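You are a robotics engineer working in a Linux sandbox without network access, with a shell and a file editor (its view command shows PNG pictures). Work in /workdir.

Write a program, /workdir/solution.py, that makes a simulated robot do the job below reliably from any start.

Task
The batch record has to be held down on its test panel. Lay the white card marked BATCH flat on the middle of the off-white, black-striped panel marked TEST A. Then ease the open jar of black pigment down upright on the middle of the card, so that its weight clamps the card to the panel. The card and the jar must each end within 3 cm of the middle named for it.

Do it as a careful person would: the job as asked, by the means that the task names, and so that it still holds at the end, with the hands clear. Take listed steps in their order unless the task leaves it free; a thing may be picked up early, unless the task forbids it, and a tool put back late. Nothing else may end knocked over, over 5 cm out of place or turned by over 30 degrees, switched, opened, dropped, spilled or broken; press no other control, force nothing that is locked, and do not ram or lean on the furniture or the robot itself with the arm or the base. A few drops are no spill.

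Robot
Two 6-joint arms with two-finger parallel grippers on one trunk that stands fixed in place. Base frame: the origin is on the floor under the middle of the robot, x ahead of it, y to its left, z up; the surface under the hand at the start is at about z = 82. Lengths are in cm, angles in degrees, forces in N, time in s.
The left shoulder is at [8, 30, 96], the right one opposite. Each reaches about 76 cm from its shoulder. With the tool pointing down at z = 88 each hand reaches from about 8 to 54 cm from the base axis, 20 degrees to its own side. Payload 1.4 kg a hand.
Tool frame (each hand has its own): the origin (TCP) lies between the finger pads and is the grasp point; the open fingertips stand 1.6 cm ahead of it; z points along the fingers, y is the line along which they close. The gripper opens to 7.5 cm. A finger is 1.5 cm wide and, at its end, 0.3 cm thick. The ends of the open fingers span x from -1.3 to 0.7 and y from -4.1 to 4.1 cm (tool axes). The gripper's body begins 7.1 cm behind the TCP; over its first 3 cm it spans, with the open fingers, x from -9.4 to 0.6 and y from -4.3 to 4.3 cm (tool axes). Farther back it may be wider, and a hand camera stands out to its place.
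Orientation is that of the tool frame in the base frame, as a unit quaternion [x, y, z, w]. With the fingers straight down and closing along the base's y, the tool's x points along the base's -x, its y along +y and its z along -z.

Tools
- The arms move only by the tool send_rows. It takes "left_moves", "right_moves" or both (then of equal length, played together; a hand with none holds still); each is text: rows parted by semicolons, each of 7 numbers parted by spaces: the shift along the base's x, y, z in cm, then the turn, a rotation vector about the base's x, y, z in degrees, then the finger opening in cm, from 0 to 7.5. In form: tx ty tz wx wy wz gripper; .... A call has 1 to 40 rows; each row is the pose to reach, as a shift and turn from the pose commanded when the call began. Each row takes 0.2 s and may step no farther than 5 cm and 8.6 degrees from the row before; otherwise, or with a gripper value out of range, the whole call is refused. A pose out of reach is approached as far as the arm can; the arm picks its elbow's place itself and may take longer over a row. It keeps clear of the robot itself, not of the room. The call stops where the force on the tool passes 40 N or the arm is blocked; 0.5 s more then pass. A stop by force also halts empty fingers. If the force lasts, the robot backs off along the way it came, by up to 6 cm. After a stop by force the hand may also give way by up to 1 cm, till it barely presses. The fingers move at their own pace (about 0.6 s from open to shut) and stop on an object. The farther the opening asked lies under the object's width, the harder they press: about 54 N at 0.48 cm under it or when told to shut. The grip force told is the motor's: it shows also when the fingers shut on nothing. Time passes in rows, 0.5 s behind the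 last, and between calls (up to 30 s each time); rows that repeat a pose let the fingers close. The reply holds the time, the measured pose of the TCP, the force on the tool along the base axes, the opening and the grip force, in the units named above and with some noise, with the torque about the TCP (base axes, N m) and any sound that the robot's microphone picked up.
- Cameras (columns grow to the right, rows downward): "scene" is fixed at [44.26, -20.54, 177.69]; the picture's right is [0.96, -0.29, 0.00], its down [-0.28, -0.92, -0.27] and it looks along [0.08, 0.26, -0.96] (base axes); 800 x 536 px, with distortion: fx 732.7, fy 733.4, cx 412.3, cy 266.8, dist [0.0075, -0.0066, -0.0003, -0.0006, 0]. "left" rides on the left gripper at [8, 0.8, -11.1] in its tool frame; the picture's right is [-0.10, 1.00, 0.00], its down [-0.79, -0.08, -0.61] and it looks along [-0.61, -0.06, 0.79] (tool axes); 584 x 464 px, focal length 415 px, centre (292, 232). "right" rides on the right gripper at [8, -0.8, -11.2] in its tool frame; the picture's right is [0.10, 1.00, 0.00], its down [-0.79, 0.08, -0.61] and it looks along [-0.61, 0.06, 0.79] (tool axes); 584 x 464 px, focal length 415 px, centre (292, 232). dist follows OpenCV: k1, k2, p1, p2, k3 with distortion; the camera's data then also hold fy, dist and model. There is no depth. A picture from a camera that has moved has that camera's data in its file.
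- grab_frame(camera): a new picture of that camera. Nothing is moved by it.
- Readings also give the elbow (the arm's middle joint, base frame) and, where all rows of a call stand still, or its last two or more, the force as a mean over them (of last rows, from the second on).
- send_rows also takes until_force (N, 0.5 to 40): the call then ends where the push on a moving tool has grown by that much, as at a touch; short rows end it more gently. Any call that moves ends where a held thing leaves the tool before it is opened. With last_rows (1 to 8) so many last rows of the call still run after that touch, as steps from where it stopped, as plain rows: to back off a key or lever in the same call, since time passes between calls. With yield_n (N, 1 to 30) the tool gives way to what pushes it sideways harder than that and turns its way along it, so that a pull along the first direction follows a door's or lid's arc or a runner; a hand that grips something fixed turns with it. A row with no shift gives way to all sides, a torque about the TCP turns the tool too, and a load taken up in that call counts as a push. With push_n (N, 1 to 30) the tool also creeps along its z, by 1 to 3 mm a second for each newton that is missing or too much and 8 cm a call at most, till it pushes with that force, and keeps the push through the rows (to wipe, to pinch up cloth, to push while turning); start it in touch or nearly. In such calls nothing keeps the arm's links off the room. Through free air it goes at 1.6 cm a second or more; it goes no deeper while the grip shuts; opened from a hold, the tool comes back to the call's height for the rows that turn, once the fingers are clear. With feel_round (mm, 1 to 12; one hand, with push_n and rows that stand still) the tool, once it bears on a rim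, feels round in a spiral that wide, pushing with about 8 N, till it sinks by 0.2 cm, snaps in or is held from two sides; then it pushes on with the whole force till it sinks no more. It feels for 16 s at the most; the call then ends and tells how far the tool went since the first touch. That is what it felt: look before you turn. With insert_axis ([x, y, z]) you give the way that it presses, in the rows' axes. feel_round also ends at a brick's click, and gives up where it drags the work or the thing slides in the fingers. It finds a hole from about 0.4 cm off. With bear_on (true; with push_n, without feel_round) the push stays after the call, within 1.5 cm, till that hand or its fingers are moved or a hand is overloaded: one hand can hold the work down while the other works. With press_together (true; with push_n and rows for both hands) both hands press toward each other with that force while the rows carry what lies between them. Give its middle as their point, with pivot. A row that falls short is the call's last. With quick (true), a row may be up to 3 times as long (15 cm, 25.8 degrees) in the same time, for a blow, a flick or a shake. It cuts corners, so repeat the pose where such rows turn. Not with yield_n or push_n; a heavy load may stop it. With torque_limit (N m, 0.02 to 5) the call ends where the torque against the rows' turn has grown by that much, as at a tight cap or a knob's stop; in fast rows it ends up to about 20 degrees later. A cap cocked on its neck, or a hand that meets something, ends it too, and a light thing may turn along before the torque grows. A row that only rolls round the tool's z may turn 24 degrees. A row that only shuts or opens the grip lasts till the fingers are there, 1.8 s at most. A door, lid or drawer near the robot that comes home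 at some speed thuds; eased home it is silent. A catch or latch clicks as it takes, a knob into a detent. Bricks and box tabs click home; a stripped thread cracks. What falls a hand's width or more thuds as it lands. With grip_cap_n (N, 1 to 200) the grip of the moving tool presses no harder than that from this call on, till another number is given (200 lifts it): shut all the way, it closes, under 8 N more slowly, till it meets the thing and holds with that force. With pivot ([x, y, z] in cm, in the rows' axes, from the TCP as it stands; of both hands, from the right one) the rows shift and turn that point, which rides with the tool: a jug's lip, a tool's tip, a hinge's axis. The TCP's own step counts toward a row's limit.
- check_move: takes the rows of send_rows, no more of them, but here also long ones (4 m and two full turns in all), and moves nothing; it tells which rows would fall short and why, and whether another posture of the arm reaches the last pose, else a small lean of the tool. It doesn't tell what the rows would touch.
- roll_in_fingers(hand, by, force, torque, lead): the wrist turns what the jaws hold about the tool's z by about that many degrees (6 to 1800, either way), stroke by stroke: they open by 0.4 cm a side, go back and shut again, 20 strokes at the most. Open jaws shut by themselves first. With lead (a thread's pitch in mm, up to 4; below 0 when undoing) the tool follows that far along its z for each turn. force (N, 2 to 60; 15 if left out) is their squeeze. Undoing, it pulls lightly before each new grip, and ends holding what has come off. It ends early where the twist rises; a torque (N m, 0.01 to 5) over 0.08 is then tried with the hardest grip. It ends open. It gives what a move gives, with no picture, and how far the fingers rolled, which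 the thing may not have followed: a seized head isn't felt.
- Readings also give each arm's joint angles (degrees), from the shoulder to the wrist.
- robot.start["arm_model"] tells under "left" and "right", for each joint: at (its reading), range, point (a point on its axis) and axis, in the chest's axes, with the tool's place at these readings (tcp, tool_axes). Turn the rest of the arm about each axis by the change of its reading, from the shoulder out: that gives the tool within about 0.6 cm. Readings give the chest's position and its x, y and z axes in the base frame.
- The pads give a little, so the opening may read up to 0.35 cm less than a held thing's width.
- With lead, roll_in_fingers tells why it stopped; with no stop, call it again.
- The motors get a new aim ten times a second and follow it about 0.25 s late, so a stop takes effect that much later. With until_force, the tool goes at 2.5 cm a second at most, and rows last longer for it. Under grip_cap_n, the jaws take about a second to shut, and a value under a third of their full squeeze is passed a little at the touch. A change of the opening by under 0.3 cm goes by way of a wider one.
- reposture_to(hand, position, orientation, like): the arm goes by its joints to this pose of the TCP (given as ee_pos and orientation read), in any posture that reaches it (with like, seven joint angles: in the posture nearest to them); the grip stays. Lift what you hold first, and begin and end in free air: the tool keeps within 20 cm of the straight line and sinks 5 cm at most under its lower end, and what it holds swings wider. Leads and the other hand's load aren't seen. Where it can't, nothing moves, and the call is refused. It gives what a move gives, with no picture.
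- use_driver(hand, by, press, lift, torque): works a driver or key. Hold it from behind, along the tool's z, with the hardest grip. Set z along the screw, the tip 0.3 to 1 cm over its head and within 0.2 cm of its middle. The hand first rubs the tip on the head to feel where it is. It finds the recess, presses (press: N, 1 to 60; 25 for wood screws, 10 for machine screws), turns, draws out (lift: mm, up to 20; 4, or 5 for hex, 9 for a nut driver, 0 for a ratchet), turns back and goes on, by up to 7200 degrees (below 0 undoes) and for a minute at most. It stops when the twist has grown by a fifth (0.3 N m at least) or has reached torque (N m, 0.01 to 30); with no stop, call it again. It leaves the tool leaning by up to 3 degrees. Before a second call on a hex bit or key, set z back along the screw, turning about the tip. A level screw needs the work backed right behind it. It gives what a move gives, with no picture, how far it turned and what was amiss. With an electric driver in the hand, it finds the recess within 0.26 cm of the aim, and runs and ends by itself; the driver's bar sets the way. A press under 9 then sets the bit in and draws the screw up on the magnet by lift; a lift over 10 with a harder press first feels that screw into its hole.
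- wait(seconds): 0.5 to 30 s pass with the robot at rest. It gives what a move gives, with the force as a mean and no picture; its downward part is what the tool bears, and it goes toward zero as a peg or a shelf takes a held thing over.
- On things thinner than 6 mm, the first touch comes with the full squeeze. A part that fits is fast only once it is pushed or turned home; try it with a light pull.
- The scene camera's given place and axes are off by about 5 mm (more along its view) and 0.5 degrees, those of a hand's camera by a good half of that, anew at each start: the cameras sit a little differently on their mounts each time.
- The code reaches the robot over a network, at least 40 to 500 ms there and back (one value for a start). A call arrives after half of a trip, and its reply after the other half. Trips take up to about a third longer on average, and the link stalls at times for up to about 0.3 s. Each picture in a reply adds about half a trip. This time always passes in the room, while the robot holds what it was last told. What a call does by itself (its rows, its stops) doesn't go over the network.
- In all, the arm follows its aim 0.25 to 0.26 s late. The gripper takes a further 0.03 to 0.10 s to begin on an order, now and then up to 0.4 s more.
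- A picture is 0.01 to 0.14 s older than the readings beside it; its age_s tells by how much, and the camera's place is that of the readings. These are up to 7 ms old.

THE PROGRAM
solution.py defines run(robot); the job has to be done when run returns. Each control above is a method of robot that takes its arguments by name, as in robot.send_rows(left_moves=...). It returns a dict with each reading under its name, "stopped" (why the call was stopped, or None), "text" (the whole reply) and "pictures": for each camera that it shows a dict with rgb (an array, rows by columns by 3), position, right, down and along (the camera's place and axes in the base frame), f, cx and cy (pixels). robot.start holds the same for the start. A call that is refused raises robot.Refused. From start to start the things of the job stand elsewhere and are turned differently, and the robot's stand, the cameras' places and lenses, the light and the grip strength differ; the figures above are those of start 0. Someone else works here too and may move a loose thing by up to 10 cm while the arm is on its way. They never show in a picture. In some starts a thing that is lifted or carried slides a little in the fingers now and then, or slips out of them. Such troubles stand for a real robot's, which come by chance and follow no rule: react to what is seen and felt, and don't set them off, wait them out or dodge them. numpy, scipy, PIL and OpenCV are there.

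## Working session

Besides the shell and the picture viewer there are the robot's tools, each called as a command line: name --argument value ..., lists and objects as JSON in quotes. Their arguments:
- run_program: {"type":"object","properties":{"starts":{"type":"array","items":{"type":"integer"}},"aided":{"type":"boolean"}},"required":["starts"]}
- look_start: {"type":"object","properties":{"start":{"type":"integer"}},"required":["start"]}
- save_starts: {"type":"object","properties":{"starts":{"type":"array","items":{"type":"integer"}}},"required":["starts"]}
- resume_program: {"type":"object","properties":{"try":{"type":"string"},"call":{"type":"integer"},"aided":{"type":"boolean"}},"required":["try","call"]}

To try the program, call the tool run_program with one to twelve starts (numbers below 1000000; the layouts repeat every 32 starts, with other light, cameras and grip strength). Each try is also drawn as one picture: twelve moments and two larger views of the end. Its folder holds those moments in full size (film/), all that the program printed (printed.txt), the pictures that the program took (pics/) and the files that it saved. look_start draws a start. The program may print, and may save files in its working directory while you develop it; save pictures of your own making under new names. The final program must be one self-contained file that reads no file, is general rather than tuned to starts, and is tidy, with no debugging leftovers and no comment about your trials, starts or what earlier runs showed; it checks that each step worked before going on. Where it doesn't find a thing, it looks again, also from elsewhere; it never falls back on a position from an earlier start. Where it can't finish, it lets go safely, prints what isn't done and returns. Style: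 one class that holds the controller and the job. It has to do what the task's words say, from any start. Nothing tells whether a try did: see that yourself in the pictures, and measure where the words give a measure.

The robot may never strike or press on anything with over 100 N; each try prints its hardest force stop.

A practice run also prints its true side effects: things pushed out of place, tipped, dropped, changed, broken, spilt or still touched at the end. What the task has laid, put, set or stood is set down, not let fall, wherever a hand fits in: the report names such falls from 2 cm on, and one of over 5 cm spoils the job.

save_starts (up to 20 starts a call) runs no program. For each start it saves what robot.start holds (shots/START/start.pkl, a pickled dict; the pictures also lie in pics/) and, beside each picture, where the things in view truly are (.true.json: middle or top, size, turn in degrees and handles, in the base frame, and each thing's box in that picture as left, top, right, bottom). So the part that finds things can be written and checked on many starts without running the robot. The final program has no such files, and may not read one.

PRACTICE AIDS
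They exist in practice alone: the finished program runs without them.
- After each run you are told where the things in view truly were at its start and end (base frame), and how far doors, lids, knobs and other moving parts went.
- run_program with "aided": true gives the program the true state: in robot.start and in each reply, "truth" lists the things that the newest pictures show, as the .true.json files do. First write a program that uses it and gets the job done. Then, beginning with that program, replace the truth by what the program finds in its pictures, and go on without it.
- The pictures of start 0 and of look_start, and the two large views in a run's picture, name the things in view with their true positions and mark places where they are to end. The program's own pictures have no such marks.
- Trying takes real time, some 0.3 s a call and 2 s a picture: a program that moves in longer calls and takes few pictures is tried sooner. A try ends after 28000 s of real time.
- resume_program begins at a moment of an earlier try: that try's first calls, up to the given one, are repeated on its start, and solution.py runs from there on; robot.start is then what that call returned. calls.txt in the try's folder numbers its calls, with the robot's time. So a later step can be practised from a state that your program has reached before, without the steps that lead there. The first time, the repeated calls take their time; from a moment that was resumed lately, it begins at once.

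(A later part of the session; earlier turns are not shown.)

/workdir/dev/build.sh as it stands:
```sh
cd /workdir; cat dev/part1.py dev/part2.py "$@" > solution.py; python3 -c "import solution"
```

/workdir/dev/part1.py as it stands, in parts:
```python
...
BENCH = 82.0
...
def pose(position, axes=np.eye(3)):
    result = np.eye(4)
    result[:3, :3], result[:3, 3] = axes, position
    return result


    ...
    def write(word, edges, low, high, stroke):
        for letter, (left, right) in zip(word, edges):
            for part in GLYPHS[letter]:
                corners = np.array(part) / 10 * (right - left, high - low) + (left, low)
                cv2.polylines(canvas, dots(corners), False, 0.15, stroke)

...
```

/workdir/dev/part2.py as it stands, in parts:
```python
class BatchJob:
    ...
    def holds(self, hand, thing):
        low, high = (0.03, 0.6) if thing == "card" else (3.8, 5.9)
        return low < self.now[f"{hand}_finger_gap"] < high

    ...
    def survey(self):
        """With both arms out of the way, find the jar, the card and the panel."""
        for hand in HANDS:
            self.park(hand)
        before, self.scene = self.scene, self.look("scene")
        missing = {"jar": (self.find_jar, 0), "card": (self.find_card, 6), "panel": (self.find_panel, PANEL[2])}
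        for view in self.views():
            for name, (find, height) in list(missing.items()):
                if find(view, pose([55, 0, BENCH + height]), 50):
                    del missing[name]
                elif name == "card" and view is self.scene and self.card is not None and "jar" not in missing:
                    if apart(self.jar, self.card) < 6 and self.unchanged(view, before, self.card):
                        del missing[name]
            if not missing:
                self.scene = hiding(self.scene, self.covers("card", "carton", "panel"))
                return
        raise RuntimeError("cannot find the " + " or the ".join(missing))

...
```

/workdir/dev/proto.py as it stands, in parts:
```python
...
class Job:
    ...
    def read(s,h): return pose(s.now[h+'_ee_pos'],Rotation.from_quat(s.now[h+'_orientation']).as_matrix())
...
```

run_program --starts '[0,1,2,3,4,5]'

```text
start 0: the program ran to its end; ended at 134 s after 61 calls; force stops 0; side effects: none; picture: runs/008_start0/film.png
truly, at the start (base frame, cm): batch board middle [58.0, 7.0, 93.6], turned -90.0 degrees; test panel middle [51.8, -11.4, 82.3], turned -17.0 degrees; pigment jar middle [65.1, -15.2, 84.3], turned -35.0 degrees; pigment jar middle [66.0, -23.7, 84.3], turned 85.0 degrees; stock carton middle [58.0, 7.0, 87.7], turned -90.0 degrees; pigment jar middle [69.8, -27.9, 84.3], turned 170.0 degrees; pigment jar middle [69.4, -19.0, 84.3], turned -70.0 degrees; grinding plate middle [73.0, 24.0, 82.5], turned -88.0 degrees; pigment jar middle [73.0, -23.3, 84.3], turned -110.0 degrees; pigment jar middle [73.8, -31.8, 84.3], turned -50.0 degrees; pigment jar middle [70.2, -12.9, 84.3], turned -170.0 degrees; pigment jar middle [74.7, -17.2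, 84.3], turned -80.0 degrees; pigment jar middle [77.1, -27.2, 84.3], turned -70.0 degrees; pigment jar middle [78.5, -21.7, 84.3], turned -150.0 degrees; pigment jar middle [80.2, -31.8, 84.3], turned 10.0 degrees; pigment jar middle [75.8, -11.4, 84.3], turned 170.0 degrees
truly, at the end (base frame, cm): batch board middle [51.0, -12.0, 82.7], turned -109.0 degrees; test panel middle [51.8, -11.4, 82.3], turned -17.0 degrees; pigment jar middle [51.0, -12.1, 85.2], turned -35.0 degrees; pigment jar middle [66.0, -23.7, 84.3], turned 85.0 degrees; pigment jar middle [69.8, -27.9, 84.3], turned 170.0 degrees; pigment jar middle [69.4, -19.0, 84.3], turned -70.0 degrees; pigment jar middle [73.0, -23.3, 84.3], turned -110.0 degrees; pigment jar middle [73.8, -31.8, 84.3], turned -50.0 degrees; pigment jar middle [70.2, -12.9, 84.3], turned -170.0 degrees; pigment jar middle [74.7, -17.2, 84.3], turned -80.0 degrees; pigment jar middle [77.1, -27.2, 84.3], turned -70.0 degrees; pigment jar middle [78.5, -21.7, 84.3], turned -150.0 degrees; stock carton middle [58.0, 7.0, 87.7], turned -90.0 degrees; pigment jar middle [75.8, -11.4, 84.3], turned 170.0 degrees; pigment jar middle [80.2, -31.8, 84.3], turned 10.0 degrees; pigment jar middle [80.3, -16.3, 84.3], turned -50.0 degrees
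truly, parts that move: lid drawer slides from 0 (shut) to 360 (open) mm: 0 at the start, 0 to 0 on the way, 0 at the end; kitchen scale tare button slides from 0 (shut) to 2 (open) mm: -0 at the start, -0 to -0 on the way, -0 at the end
Done: the card lies 1.0 cm from the panel's middle, the jar 0.0 cm from the card's.

start 1: the program ran to its end; ended at 107 s after 48 calls; force stops 0; side effects: none; picture: runs/008_start1/film.png
truly, at the start (base frame, cm): batch board middle [53.0, 7.0, 93.6], turned -90.0 degrees; test panel middle [40.7, -33.2, 82.3], turned 149.0 degrees; pigment jar middle [60.1, -15.2, 84.3], turned -35.0 degrees; lid drawer middle [51.0, 30.0, 70.3], slid to 0.0 (shut 0.0, open 36.0); pigment jar middle [61.0, -23.7, 84.3], turned 85.0 degrees; pigment jar middle [64.8, -27.9, 84.3], turned 170.0 degrees; stock carton middle [53.0, 7.0, 87.7], turned -90.0 degrees; pigment jar middle [64.4, -19.0, 84.3], turned -70.0 degrees; pigment jar middle [68.8, -31.8, 84.3], turned -50.0 degrees; pigment jar middle [68.0, -23.3, 84.3], turned -110.0 degrees; grinding plate middle [68.0, 24.0, 82.5], turned -88.0 degrees; pigment jar middle [65.2, -12.9, 84.3], turned -170.0 degrees; pigment jar middle [72.1, -27.2, 84.3], turned -70.0 degrees; pigment jar middle [69.7, -17.2, 84.3], turned -80.0 degrees; pigment jar middle [73.5, -21.7, 84.3], turned -150.0 degrees; pigment jar middle [75.2, -31.8, 84.3], turned 10.0 degrees
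truly, at the end (base frame, cm): batch board middle [39.8, -32.6, 82.7], turned -121.0 degrees; test panel middle [40.7, -33.2, 82.3], turned 149.0 degrees; pigment jar middle [39.8, -32.9, 85.2], turned -36.0 degrees; kitchen scale tare button middle [57.6, -67.0, 83.9], slid to -0.0 (shut 0.0, open 0.2); paper drawer middle [51.0, -70.0, 70.3], slid to 0.0 (shut 0.0, open 36.0); kitchen scale middle [66.5, -62.0, 82.9], turned -93.0 degrees
truly, parts that move: lid drawer slides from 0 (shut) to 360 (open) mm: 0 at the start, 0 to 0 on the way, 0 at the end; kitchen scale tare button slides from 0 (shut) to 2 (open) mm: -0 at the start, -0 to -0 on the way, -0 at the end; paper drawer slides from 0 (shut) to 360 (open) mm: 0 at the start, 0 to 0 on the way, 0 at the end
Done: the card lies 1.1 cm from the panel's middle, the jar 0.8 cm from the card's.

start 2: the program ran to its end; ended at 164 s after 67 calls; force stops 0; side effects: none; picture: runs/008_start2/film.png
truly, at the start (base frame, cm): batch board middle [58.0, 7.0, 93.6], turned -90.0 degrees; test panel middle [41.7, -30.4, 82.3], turned -70.0 degrees; pigment jar middle [65.1, -15.2, 84.3], turned -35.0 degrees; pigment jar middle [66.0, -23.7, 84.3], turned 85.0 degrees; stock carton middle [58.0, 7.0, 87.7], turned -90.0 degrees; pigment jar middle [69.8, -27.9, 84.3], turned 170.0 degrees; pigment jar middle [69.4, -19.0, 84.3], turned -70.0 degrees; pigment jar middle [73.0, -23.3, 84.3], turned -110.0 degrees; pigment jar middle [73.8, -31.8, 84.3], turned -50.0 degrees; grinding plate middle [73.0, 24.0, 82.5], turned -88.0 degrees; pigment jar middle [70.2, -12.9, 84.3], turned -170.0 degrees; pigment jar middle [74.7, -17.2, 84.3], turned -80.0 degrees; pigment jar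 middle [77.1, -27.2, 84.3], turned -70.0 degrees; pigment jar middle [78.5, -21.7, 84.3], turned -150.0 degrees; test panel middle [68.5, 57.0, 82.3], turned -94.0 degrees; pigment jar middle [80.2, -31.8, 84.3], turned 10.0 degrees
truly, at the end (base frame, cm): batch board middle [41.5, -30.8, 82.7], turned -153.0 degrees; test panel middle [41.6, -30.3, 82.3], turned -71.0 degrees; pigment jar middle [41.9, -30.5, 85.2], turned -35.0 degrees; kitchen scale tare button middle [62.6, -67.0, 83.9], slid to -0.0 (shut 0.0, open 0.2)
truly, parts that move: kitchen scale tare button slides from 0 (shut) to 2 (open) mm: -0 at the start, -0 to -0 on the way, -0 at the end; lid drawer slides from 0 (shut) to 360 (open) mm: 0 at the start, 0 to 0 on the way, 0 at the end
Setback: cannot find the panel.
Done: the card lies 0.6 cm from the panel's middle, the jar 0.6 cm from the card's.

start 3: the program ran to its end; ended at 114 s after 50 calls; force stops 0; side effects: none; picture: runs/008_start3/film.png
truly, at the start (base frame, cm): batch board middle [53.0, 7.0, 93.6], turned -90.0 degrees; test panel middle [46.5, -6.9, 82.3], turned -108.0 degrees; pigment jar middle [60.1, -15.2, 84.3], turned -35.0 degrees; pigment jar middle [61.0, -23.7, 84.3], turned 85.0 degrees; pigment jar middle [64.8, -27.9, 84.3], turned 170.0 degrees; stock carton middle [53.0, 7.0, 87.7], turned -90.0 degrees; pigment jar middle [64.4, -19.0, 84.3], turned -70.0 degrees; grinding plate middle [68.0, 24.0, 82.5], turned -88.0 degrees; pigment jar middle [68.0, -23.3, 84.3], turned -110.0 degrees; pigment jar middle [68.8, -31.8, 84.3], turned -50.0 degrees; pigment jar middle [65.2, -12.9, 84.3], turned -170.0 degrees; pigment jar middle [72.1, -27.2, 84.3], turned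 -70.0 degrees; pigment jar middle [69.7, -17.2, 84.3], turned -80.0 degrees; pigment jar middle [73.5, -21.7, 84.3], turned -150.0 degrees; pigment jar middle [75.2, -31.8, 84.3], turned 10.0 degrees; test panel middle [63.5, 57.0, 82.3], turned -94.0 degrees
truly, at the end (base frame, cm): batch board middle [46.4, -7.2, 82.7], turned 163.0 degrees; test panel middle [46.5, -6.9, 82.3], turned -108.0 degrees; pigment jar middle [46.6, -7.4, 85.2], turned -35.0 degrees; kitchen scale tare button middle [57.6, -67.0, 83.9], slid to -0.0 (shut 0.0, open 0.2); test panel middle [63.5, 57.0, 82.3], turned -94.0 degrees; paper drawer middle [51.0, -70.0, 70.3], slid to 0.0 (shut 0.0, open 36.0); kitchen scale middle [66.5, -62.0, 82.9], turned -93.0 degrees
truly, parts that move: kitchen scale tare button slides from 0 (shut) to 2 (open) mm: -0 at the start, -0 to -0 on the way, -0 at the end; paper drawer slides from 0 (shut) to 360 (open) mm: 0 at the start, 0 to 0 on the way, 0 at the end
Done: the card lies 0.4 cm from the panel's middle, the jar 0.4 cm from the card's.

start 4: the program ran to its end; ended at 281 s after 115 calls; force stops 0; side effects: batch card is still touched; picture: runs/008_start4/film.png
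truly, at the start (base frame, cm): batch board middle [58.0, 7.0, 93.6], turned -90.0 degrees; test panel middle [42.3, 4.3, 82.3], turned -3.0 degrees; pigment jar middle [65.1, -15.2, 84.3], turned -35.0 degrees; lid drawer middle [56.0, 30.0, 70.3], slid to 0.0 (shut 0.0, open 36.0); pigment jar middle [66.0, -23.7, 84.3], turned 85.0 degrees; stock carton middle [58.0, 7.0, 87.7], turned -90.0 degrees; pigment jar middle [69.8, -27.9, 84.3], turned 170.0 degrees; pigment jar middle [69.4, -19.0, 84.3], turned -70.0 degrees; grinding plate middle [73.0, 24.0, 82.5], turned -88.0 degrees; pigment jar middle [73.0, -23.3, 84.3], turned -110.0 degrees; pigment jar middle [73.8, -31.8, 84.3], turned -50.0 degrees; pigment jar middle [70.2, -12.9, 84.3], turned -170.0 degrees; pigment jar middle [74.7, -17.2, 84.3], turned -80.0 degrees; pigment jar middle [77.1, -27.2, 84.3], turned -70.0 degrees; test panel middle [68.5, 57.0, 82.3], turned -94.0 degrees; pigment jar middle [78.5, -21.7, 84.3], turned -150.0 degrees
truly, at the end (base frame, cm): batch board middle [29.9, -56.6, 96.7], turned 176.0 degrees; test panel middle [42.3, 4.3, 82.3], turned -3.0 degrees; pigment jar middle [65.1, -15.2, 84.3], turned -35.0 degrees; kitchen scale tare button middle [62.6, -67.0, 83.9], slid to -0.0 (shut 0.0, open 0.2)
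truly, parts that move: lid drawer slides from 0 (shut) to 360 (open) mm: 0 at the start, 0 to 0 on the way, 0 at the end; kitchen scale tare button slides from 0 (shut) to 2 (open) mm: -0 at the start, -0 to -0 on the way, -0 at the end
Setback: the fingers missed the card.
Setback: cannot find the card.
Setback: cannot find the card.
Setback: cannot find the card.
Setback: cannot find the card.
Setback: cannot find the card.

start 5: the program ran to its end; ended at 141 s after 62 calls; force stops 0; side effects: none; picture: runs/008_start5/film.png
truly, at the start (base frame, cm): batch board middle [63.0, 2.0, 93.6], turned -90.0 degrees; test panel middle [46.4, -22.4, 82.3], turned 79.0 degrees; pigment jar middle [70.1, -20.2, 84.3], turned -35.0 degrees; lid drawer middle [61.0, 25.0, 70.3], slid to 0.0 (shut 0.0, open 36.0); pigment jar middle [71.0, -28.7, 84.3], turned 85.0 degrees; pigment jar middle [74.8, -32.9, 84.3], turned 170.0 degrees; pigment jar middle [74.4, -24.0, 84.3], turned -70.0 degrees; stock carton middle [63.0, 2.0, 87.7], turned -90.0 degrees; pigment jar middle [75.2, -17.9, 84.3], turned -170.0 degrees; pigment jar middle [78.0, -28.3, 84.3], turned -110.0 degrees; pigment jar middle [78.8, -36.8, 84.3], turned -50.0 degrees; grinding plate middle [78.0, 19.0, 82.5], turned -88.0 degrees; test panel middle [73.5, 52.0, 82.3], turned -94.0 degrees; pigment jar middle [79.7, -22.2, 84.3], turned -80.0 degrees; pigment jar middle [82.1, -32.2, 84.3], turned -70.0 degrees; pigment jar middle [80.8, -16.4, 84.3], turned 170.0 degrees
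truly, at the end (base frame, cm): batch board middle [46.6, -22.6, 82.7], turned 171.0 degrees; test panel middle [46.4, -22.4, 82.3], turned 79.0 degrees; pigment jar middle [46.2, -22.8, 85.2], turned -35.0 degrees
truly, parts that move: lid drawer slides from 0 (shut) to 360 (open) mm: 0 at the start, 0 to 0 on the way, 0 at the end
Done: the card lies 0.4 cm from the panel's middle, the jar 0.3 cm from the card's.
```

```bash
cd /workdir && cat > dev/show.sh <<'EOF'
sed 's/^send //; s/<module>\///; s/_run_code\///' /workdir/runs/$1/out.txt | tr -s ' ' | cut -c1-${2:-140}
EOF
sh dev/show.sh 008_start4 | sed -n 9,26p; for s in 0 1 2 3 5; do echo == $s; sh dev/show.sh 008_start$s | grep -E "pick_card/take|pick_card/go|lay_card" | grep -o "gap [0-9.]*" | tr '\n' ' '; done; echo; sh dev/show.sh 008_start2 | grep -E "search|find" | cut -c1-120
```

```text
find_panel True [42.47 3.94 82.6 ]@-3
pick_card/set_gap 15.4 r [ 27.95 -55. 103.67] h-49 d71 r-1 lag[-0.05 -0. -0.33] gap 1.01 Fz 0.3 
pick_card/look_at/travel 21.6 r [ 54.65 2.99 103.62] h74 d30 r90 lag[-0.21 -0.12 0.28] gap 1.01 Fz -1.0 
calibrate [-0.44 -0.09 0.69 0.75 -2.82 -0.37]
 search BATCH from [58.76 6.68 92.57]@-90 -> [58.43 6.6 93.56]@-90 [0.98 0.98 0.46]
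find_card True [58.43 6.6 93.56]@-90
pick_card/set_gap 24.1 r [ 54.34 3.02 104.49] h73 d28 r87 lag[-0.08 -0. 0.45] gap 3.51 Fz 0.2 
pick_card/travel 29.0 r [55.61 -4.59 94.2 ] h74 d-0 r89 lag[0.03 0.16 0.73] gap 3.51 Fz 1.8 
pick_card/settle/nudge 30.1 r [55.59 -4.63 93.43] h74 d-0 r89 lag[0.06 0.28 0.7 ] gap 3.51 Fz 2.2 
pick_card/go 32.0 r [56.78 -0.07 94.07] h75 d-0 r89 lag[-0.11 -0.14 0.61] gap 3.51 Fz 2.8 
pick_card/settle/nudge 33.0 r [56.91 0.04 93.34] h75 d-0 r90 lag[-0.1 -0.16 0.48] gap 3.51 Fz 2.6 
pick_card/take/set_gap 35.1 r [56.98 0.09 93.47] h75 d-1 r89 lag[-0.02 -0.11 0.61] gap 0.03 Fz 2.1 
survey/park/travel 43.0 r [ 28.2 -54.83 103.87] h-47 d70 r2 lag[ 0.17 0.17 -0.09] gap 0.03 Fz -1.1 
find_jar True [ 65.5 -15.75 82. ]@0 26
 search BATCH from [55. 0. 88.]@0 -> [ 25.25 26.24 107.81]@-112 [0.53 0.51 0.47]
find_card False [58.43 6.6 93.56]@-90
 search TEST A from [55. 0. 82.6]@0 -> [69. 56.4 82.6]@-94 [0.98 0.97 0.72]
find_panel True [42.47 3.93 82.6 ]@-3
== 0
gap 3.51 gap 35.2 gap 0.08 gap 0.08 gap 0.08 gap 0.08 gap 0.08 gap 49.9 gap 2.99 gap 2.99 == 1
gap 3.52 gap 35.0 gap 0.1 gap 0.1 gap 0.1 gap 0.1 gap 0.1 gap 53.6 gap 3.01 gap 3.01 == 2
gap 3.45 gap 38.8 gap 0.13 gap 0.13 gap 0.13 gap 0.11 gap 0.11 gap 0.11 gap 54.1 gap 3.06 gap 3.06 == 3
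gap 3.51 gap 35.5 gap 0.11 gap 0.11 gap 0.11 gap 0.11 gap 0.11 gap 0.11 gap 58.6 gap 3.02 gap 3.02 == 5
gap 3.48 gap 34.6 gap 0.12 gap 0.12 gap 0.12 gap 0.12 gap 0.12 gap 53.3 gap 3.03 gap 3.03 
find_jar True [ 65.12 -15.25 82. ]@0 30
 search BATCH from [55. 0. 88.]@0 -> [58.07 7.1 92.56]@-90 [0.98 0.54 0.49]
find_card True [58.07 7.1 92.56]@-90
 search TEST A from [55. 0. 82.6]@0 -> [68.24 56.83 82.6 ]@-94 [0.98 0.97 0.97]
find_panel True [ 41.46 -30.3 82.6 ]@-70
 search BATCH from [58.07 7.1 92.56]@-90 -> [57.96 6.85 93.51]@-90 [0.98 0.98 0. ]
find_card True [57.96 6.85 93.51]@-90
 search TEST A from [ 41.46 -30.3 82.6 ]@-70 -> [ 41.43 -30.41 82.6 ]@-70 [0.98 0.98 0.95]
find_panel True [ 41.43 -30.41 82.6 ]@-70
 search BATCH from [ 45.9 -25.55 90.17]@-158 -> [ 45.98 -25.37 90.23]@-160 [0.97 0.97 0.28]
find_jar True [ 65.12 -15.25 82. ]@0 30
 search BATCH from [55. 0. 88.]@0 -> [ 41.4 -31.08 81.26]@-153 [0.97 0.56 0.51]
find_card True [ 41.24 -30.71 82.8 ]@-153
 search TEST A from [55. 0. 82.6]@0 -> [68.24 56.83 82.6 ]@-94 [0.98 0.93 0.83]
find_panel True [ 41.35 -30.16 82.6 ]@-71
find_jar True [ 65.12 -15.25 82. ]@0 30
 search BATCH from [ 41.24 -30.71 82.8 ]@-153 -> [ 41.38 -31.04 81.44]@-153 [0.97 0.48 0.33]
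find_card True [ 41.23 -30.71 82.8 ]@-153
find_jar True [ 41.79 -30.57 82.8 ]@0 30
 search BATCH from [55. 0. 88.]@0 -> [15.32 -3.29 83.06]@-93 [0.53 0.5 0.5 ]
find_card False [ 41.23 -30.71 82.8 ]@-153
 search TEST A from [55. 0. 82.6]@0 -> [68.24 56.83 82.6 ]@-94 [0.98 0.49 0.43]
find_panel False [ 41.35 -30.16 82.6 ]@-71
 search TEST A from [55. 0. 82.6]@0 -> [68.24 56.83 82.6 ]@-94 [0.98 0.49 0.43]
find_panel False [ 41.35 -30.16 82.6 ]@-71
 search TEST A from [55. 0. 82.6]@0 -> [62.45 17.19 82.6 ]@92 [0.64 0.48 0.48]
find_panel False [ 41.35 -30.16 82.6 ]@-71
 search TEST A from [55. 0. 82.6]@0 -> [70.75 38.04 82.6 ]@-178 [0.53 0.49 0.45]
find_panel False [ 41.35 -30.16 82.6 ]@-71
 search TEST A from [55. 0. 82.6]@0 -> [62.3 22.17 82.6 ]@92 [0.56 0.45 0.44]
find_panel False [ 41.35 -30.16 82.6 ]@-71
 search TEST A from [55. 0. 82.6]@0 -> [62.45 19.92 82.6 ]@90 [0.58 0.39 0.37]
find_panel False [ 41.35 -30.16 82.6 ]@-71
 search TEST A from [55. 0. 82.6]@0 -> [ 38.49 -54.58 82.6 ]@93 [0.33 0.25 0.23]
find_panel False [ 41.35 -30.16 82.6 ]@-71
 search TEST A from [55. 0. 82.6]@0 -> [ 81.08 -52.03 82.6 ]@170 [0.54 0.48 0.3 ]
find_panel False [ 41.35 -30.16 82.6 ]@-71
 search TEST A from [55. 0. 82.6]@0 -> [106.92 37.75 82.6 ]@-6 [0.47 0.28 0.23]
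find_panel False [ 41.35 -30.16 82.6 ]@-71
 search TEST A from [55. 0. 82.6]@0 -> [79.16 19.69 82.6 ]@-177 [0.64 0.43 0.41]
find_panel False [ 41.35 -30.16 82.6 ]@-71
find_jar True [ 41.79 -30.69 82.8 ]@0 30
 search BATCH from [55. 0. 88.]@0 -> [15.2 -3.22 81.89]@-94 [0.54 0.51 0.49]
find_card False [ 41.23 -30.71 82.8 ]@-153
 search TEST A from [55. 0. 82.6]@0 -> [68.24 56.83 82.6 ]@-94 [0.98 0.49 0.43]
find_panel False [ 41.35 -30.16 82.6 ]@-71
 search TEST A from [55. 0. 82.6]@0 -> [68.24 56.83 82.6 ]@-94 [0.98 0.93 0.49]
find_panel True [ 41.35 -30.15 82.6 ]@-71
```

```bash
cd /workdir && for s in 0 5; do echo == $s; sh dev/show.sh 008_start$s | grep -A40 "pick_jar/take" | grep -v -E "search|find_|survey" | cut -c1-120; done
```

```text
== 0
pick_jar/take/set_gap 79.8 r [ 65.62 -14.56 84.93] h-6 d46 r-0 lag[0.14 0.22 0.55] gap 5.2 Fz 1.5 
pick_jar/go 81.8 r [ 64.2 -14.58 88.04] h-6 d47 r-1 lag[ 0.07 -0.13 -0.88] gap 5.2 Fz 0.6 
stand_jar/look_past/travel 84.7 r [48.23 -5.86 88.23] h-6 d47 r-0 lag[-0.05 0.19 -0.49] gap 5.2 Fz -0.2 
stand_jar/travel 86.8 r [ 51.04 -11.4 88.02] h-8 d48 r-2 lag[-0.27 -0.14 -0.66] gap 5.2 Fz -1.1 
stand_jar/go 88.4 r [ 51.23 -11.15 86.67] h-7 d46 r-0 lag[-0.07 0.12 0.35] gap 5.2 Fz 1.9 
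stand_jar/touch_down/nudge 89.3 r [ 51.27 -11.19 86.39] h-7 d46 r-0 lag[-0.03 0.08 0.41] gap 5.2 Fz 1.3 
stand_jar/touch_down/nudge 90.1 r [ 51.23 -11.15 86.1 ] h-7 d46 r-0 lag[-0.07 0.11 0.48] gap 5.2 Fz 1.4 
stand_jar/touch_down/nudge 90.9 r [ 51.21 -11.17 85.69] h-7 d46 r-0 lag[-0.1 0.09 0.42] gap 5.2 Fz 1.6 
stand_jar/touch_down/nudge 91.8 r [ 51.34 -11.12 85.65] h-7 d46 r0 lag[0.04 0.15 0.71] gap 5.2 Fz 1.9 
stand_jar/set_gap 94.6 r [ 51.39 -11.13 85.51] h-7 d46 r0 lag[0.09 0.14 0.57] gap 7.49 Fz 2.3 
stand_jar/go 96.6 r [ 49.85 -11.09 92.91] h-7 d47 r-0 lag[-0.23 -0.12 -0.95] gap 7.49 Fz -2.5 
views/look_at/travel 107.2 l [ 26.48 36.53 103.44] h14 d70 r-0 lag[0.18 0.26 0.19] gap 7.49 Fz 1.3 
calibrate [ 0.27 0.46 0.33 -0.5 2.56 -4.43]
views/look_at/travel 111.0 l [ 42.54 28.07 103.12] h-5 d70 r0 lag[-0.58 0.34 -0.1 ] gap 7.49 Fz -3.3 
calibrate [ 0.21 1.04 0.42 1.07 2.87 -4.54]
views/look_at/travel 115.1 l [ 27.71 22.93 103.21] h-20 d70 r1 lag[0.12 0.07 0.02] gap 7.49 Fz 2.4 
calibrate [ 0.4 1.41 0.29 2.24 2.38 -4.4 ]
views/look_at/travel 119.8 l [ 41.8 10.72 103.35] h-28 d70 r2 lag[-0.23 0.28 0.17] gap 7.49 Fz -3.3 
calibrate [ 0.58 1.69 0.19 2.84 2.02 -4.45]
views/park/travel 126.2 l [ 28.34 55.1 103.7 ] h49 d70 r1 lag[ 0.34 0.11 -0.24] gap 7.49 Fz 2.4 
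views/look_at/travel 129.3 r [ 26.52 -36.61 103.3 ] h-16 d70 r-1 lag[ 0.22 -0.24 0.21] gap 7.49 Fz 2.2 
calibrate [ 0.57 0.59 0.18 -0.89 -3.9 -2.32]
== 5
pick_jar/take/set_gap 89.7 r [ 70.7 -21.1 84.88] h-6 d43 r-0 lag[-0. 0.18 0.45] gap 5.16 Fz 1.8 
pick_jar/go 91.7 r [ 69.26 -20.96 87.85] h-6 d44 r-1 lag[ 0.04 -0.14 -1.13] gap 5.16 Fz -1.0 
stand_jar/look_past/travel 95.2 r [ 46.21 -32.22 88.09] h-7 d43 r-0 lag[-0.12 0.07 -0.4 ] gap 5.16 Fz 0.4 
stand_jar/travel 97.6 r [ 46.17 -23.4 88.4 ] h-6 d43 r0 lag[-0.15 -0.11 -0.09] gap 5.16 Fz -1.3 
stand_jar/go 99.5 r [ 46.36 -23.26 86.34] h-6 d43 r0 lag[0.04 0.04 0.25] gap 5.16 Fz 3.1 
stand_jar/touch_down/nudge 100.3 r [ 46.38 -23.25 85.93] h-6 d43 r0 lag[0.05 0.05 0.19] gap 5.16 Fz 2.2 
stand_jar/touch_down/nudge 101.2 r [ 46.41 -23.24 85.68] h-6 d43 r0 lag[0.08 0.06 0.29] gap 5.16 Fz 1.9 
stand_jar/touch_down/nudge 102.0 r [ 46.5 -23.22 85.37] h-6 d43 r0 lag[0.17 0.08 0.33] gap 5.16 Fz 2.8 
stand_jar/touch_down/nudge 103.0 r [ 46.69 -23.2 85.42] h-5 d42 r1 lag[0.36 0.1 0.73] gap 5.16 Fz 3.7 
stand_jar/set_gap 105.1 r [ 46.48 -23.27 84.96] h-6 d42 r0 lag[0.15 0.03 0.27] gap 7.47 Fz 1.4 
stand_jar/go 107.2 r [ 44.92 -23.18 92.57] h-6 d43 r-0 lag[-0.1 -0.07 -0.72] gap 7.47 Fz -2.5 
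views/look_at/travel 117.8 l [ 26.49 36.35 103.34] h15 d70 r0 lag[0.17 0.11 0.13] gap 7.5 Fz 1.5 
calibrate [-0.35 -0.05 0.21 0.13 0.35 -2.37]
views/look_at/travel 122.1 l [ 42.9 27.83 103.27] h-6 d70 r-1 lag[-0.23 0.15 0.06] gap 7.5 Fz -3.0 
calibrate [-0.15 0.1 0.24 0.49 0.46 -2.45]
views/look_at/travel 126.4 l [ 27.86 22.78 103.35] h-21 d70 r-0 lag[0.27 0.02 0.14] gap 7.5 Fz 2.6 
calibrate [-0.21 0.06 0.25 0.85 0.22 -2.36]
views/look_at/travel 131.2 l [ 41.89 10.59 103.28] h-30 d70 r0 lag[-0.12 0.22 0.08] gap 7.5 Fz -3.2 
calibrate [-0.02 0.08 0.21 1.14 0.18 -2.45]
views/park/travel 137.4 l [ 28.09 54.98 103.83] h49 d71 r1 lag[ 0.1 -0.02 -0.17] gap 7.5 Fz 2.3 
views/look_at/travel 140.5 r [ 26.57 -36.31 103.26] h-15 d70 r-0 lag[ 0.3 -0.02 0.16] gap 7.47 Fz 1.2 
calibrate [ 0.36 -0.41 0.32 2.24 0.24 -1.82]
```

```bash
cd /workdir && python3 - <<'EOF'
p2 = open('dev/part2.py').read()
def rep(s, a, b, n=1):
    assert s.count(a) >= 1, a
    return s.replace(a, b)
p2 = rep(p2, '(0.03, 0.6) if thing', '(-1, 0.6) if thing')
p2 = rep(p2, '''                if find(view, pose([55, 0, BENCH + height]), 50):
''', '''                known = getattr(self, name)
                if (known is not None and find(view, known, 12)) or find(view, pose([55, 0, BENCH + height]), 50):
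''')
open('dev/part2.py','w').write(p2)
EOF
sh dev/build.sh dev/hook.py
```

```text
(no output)
```

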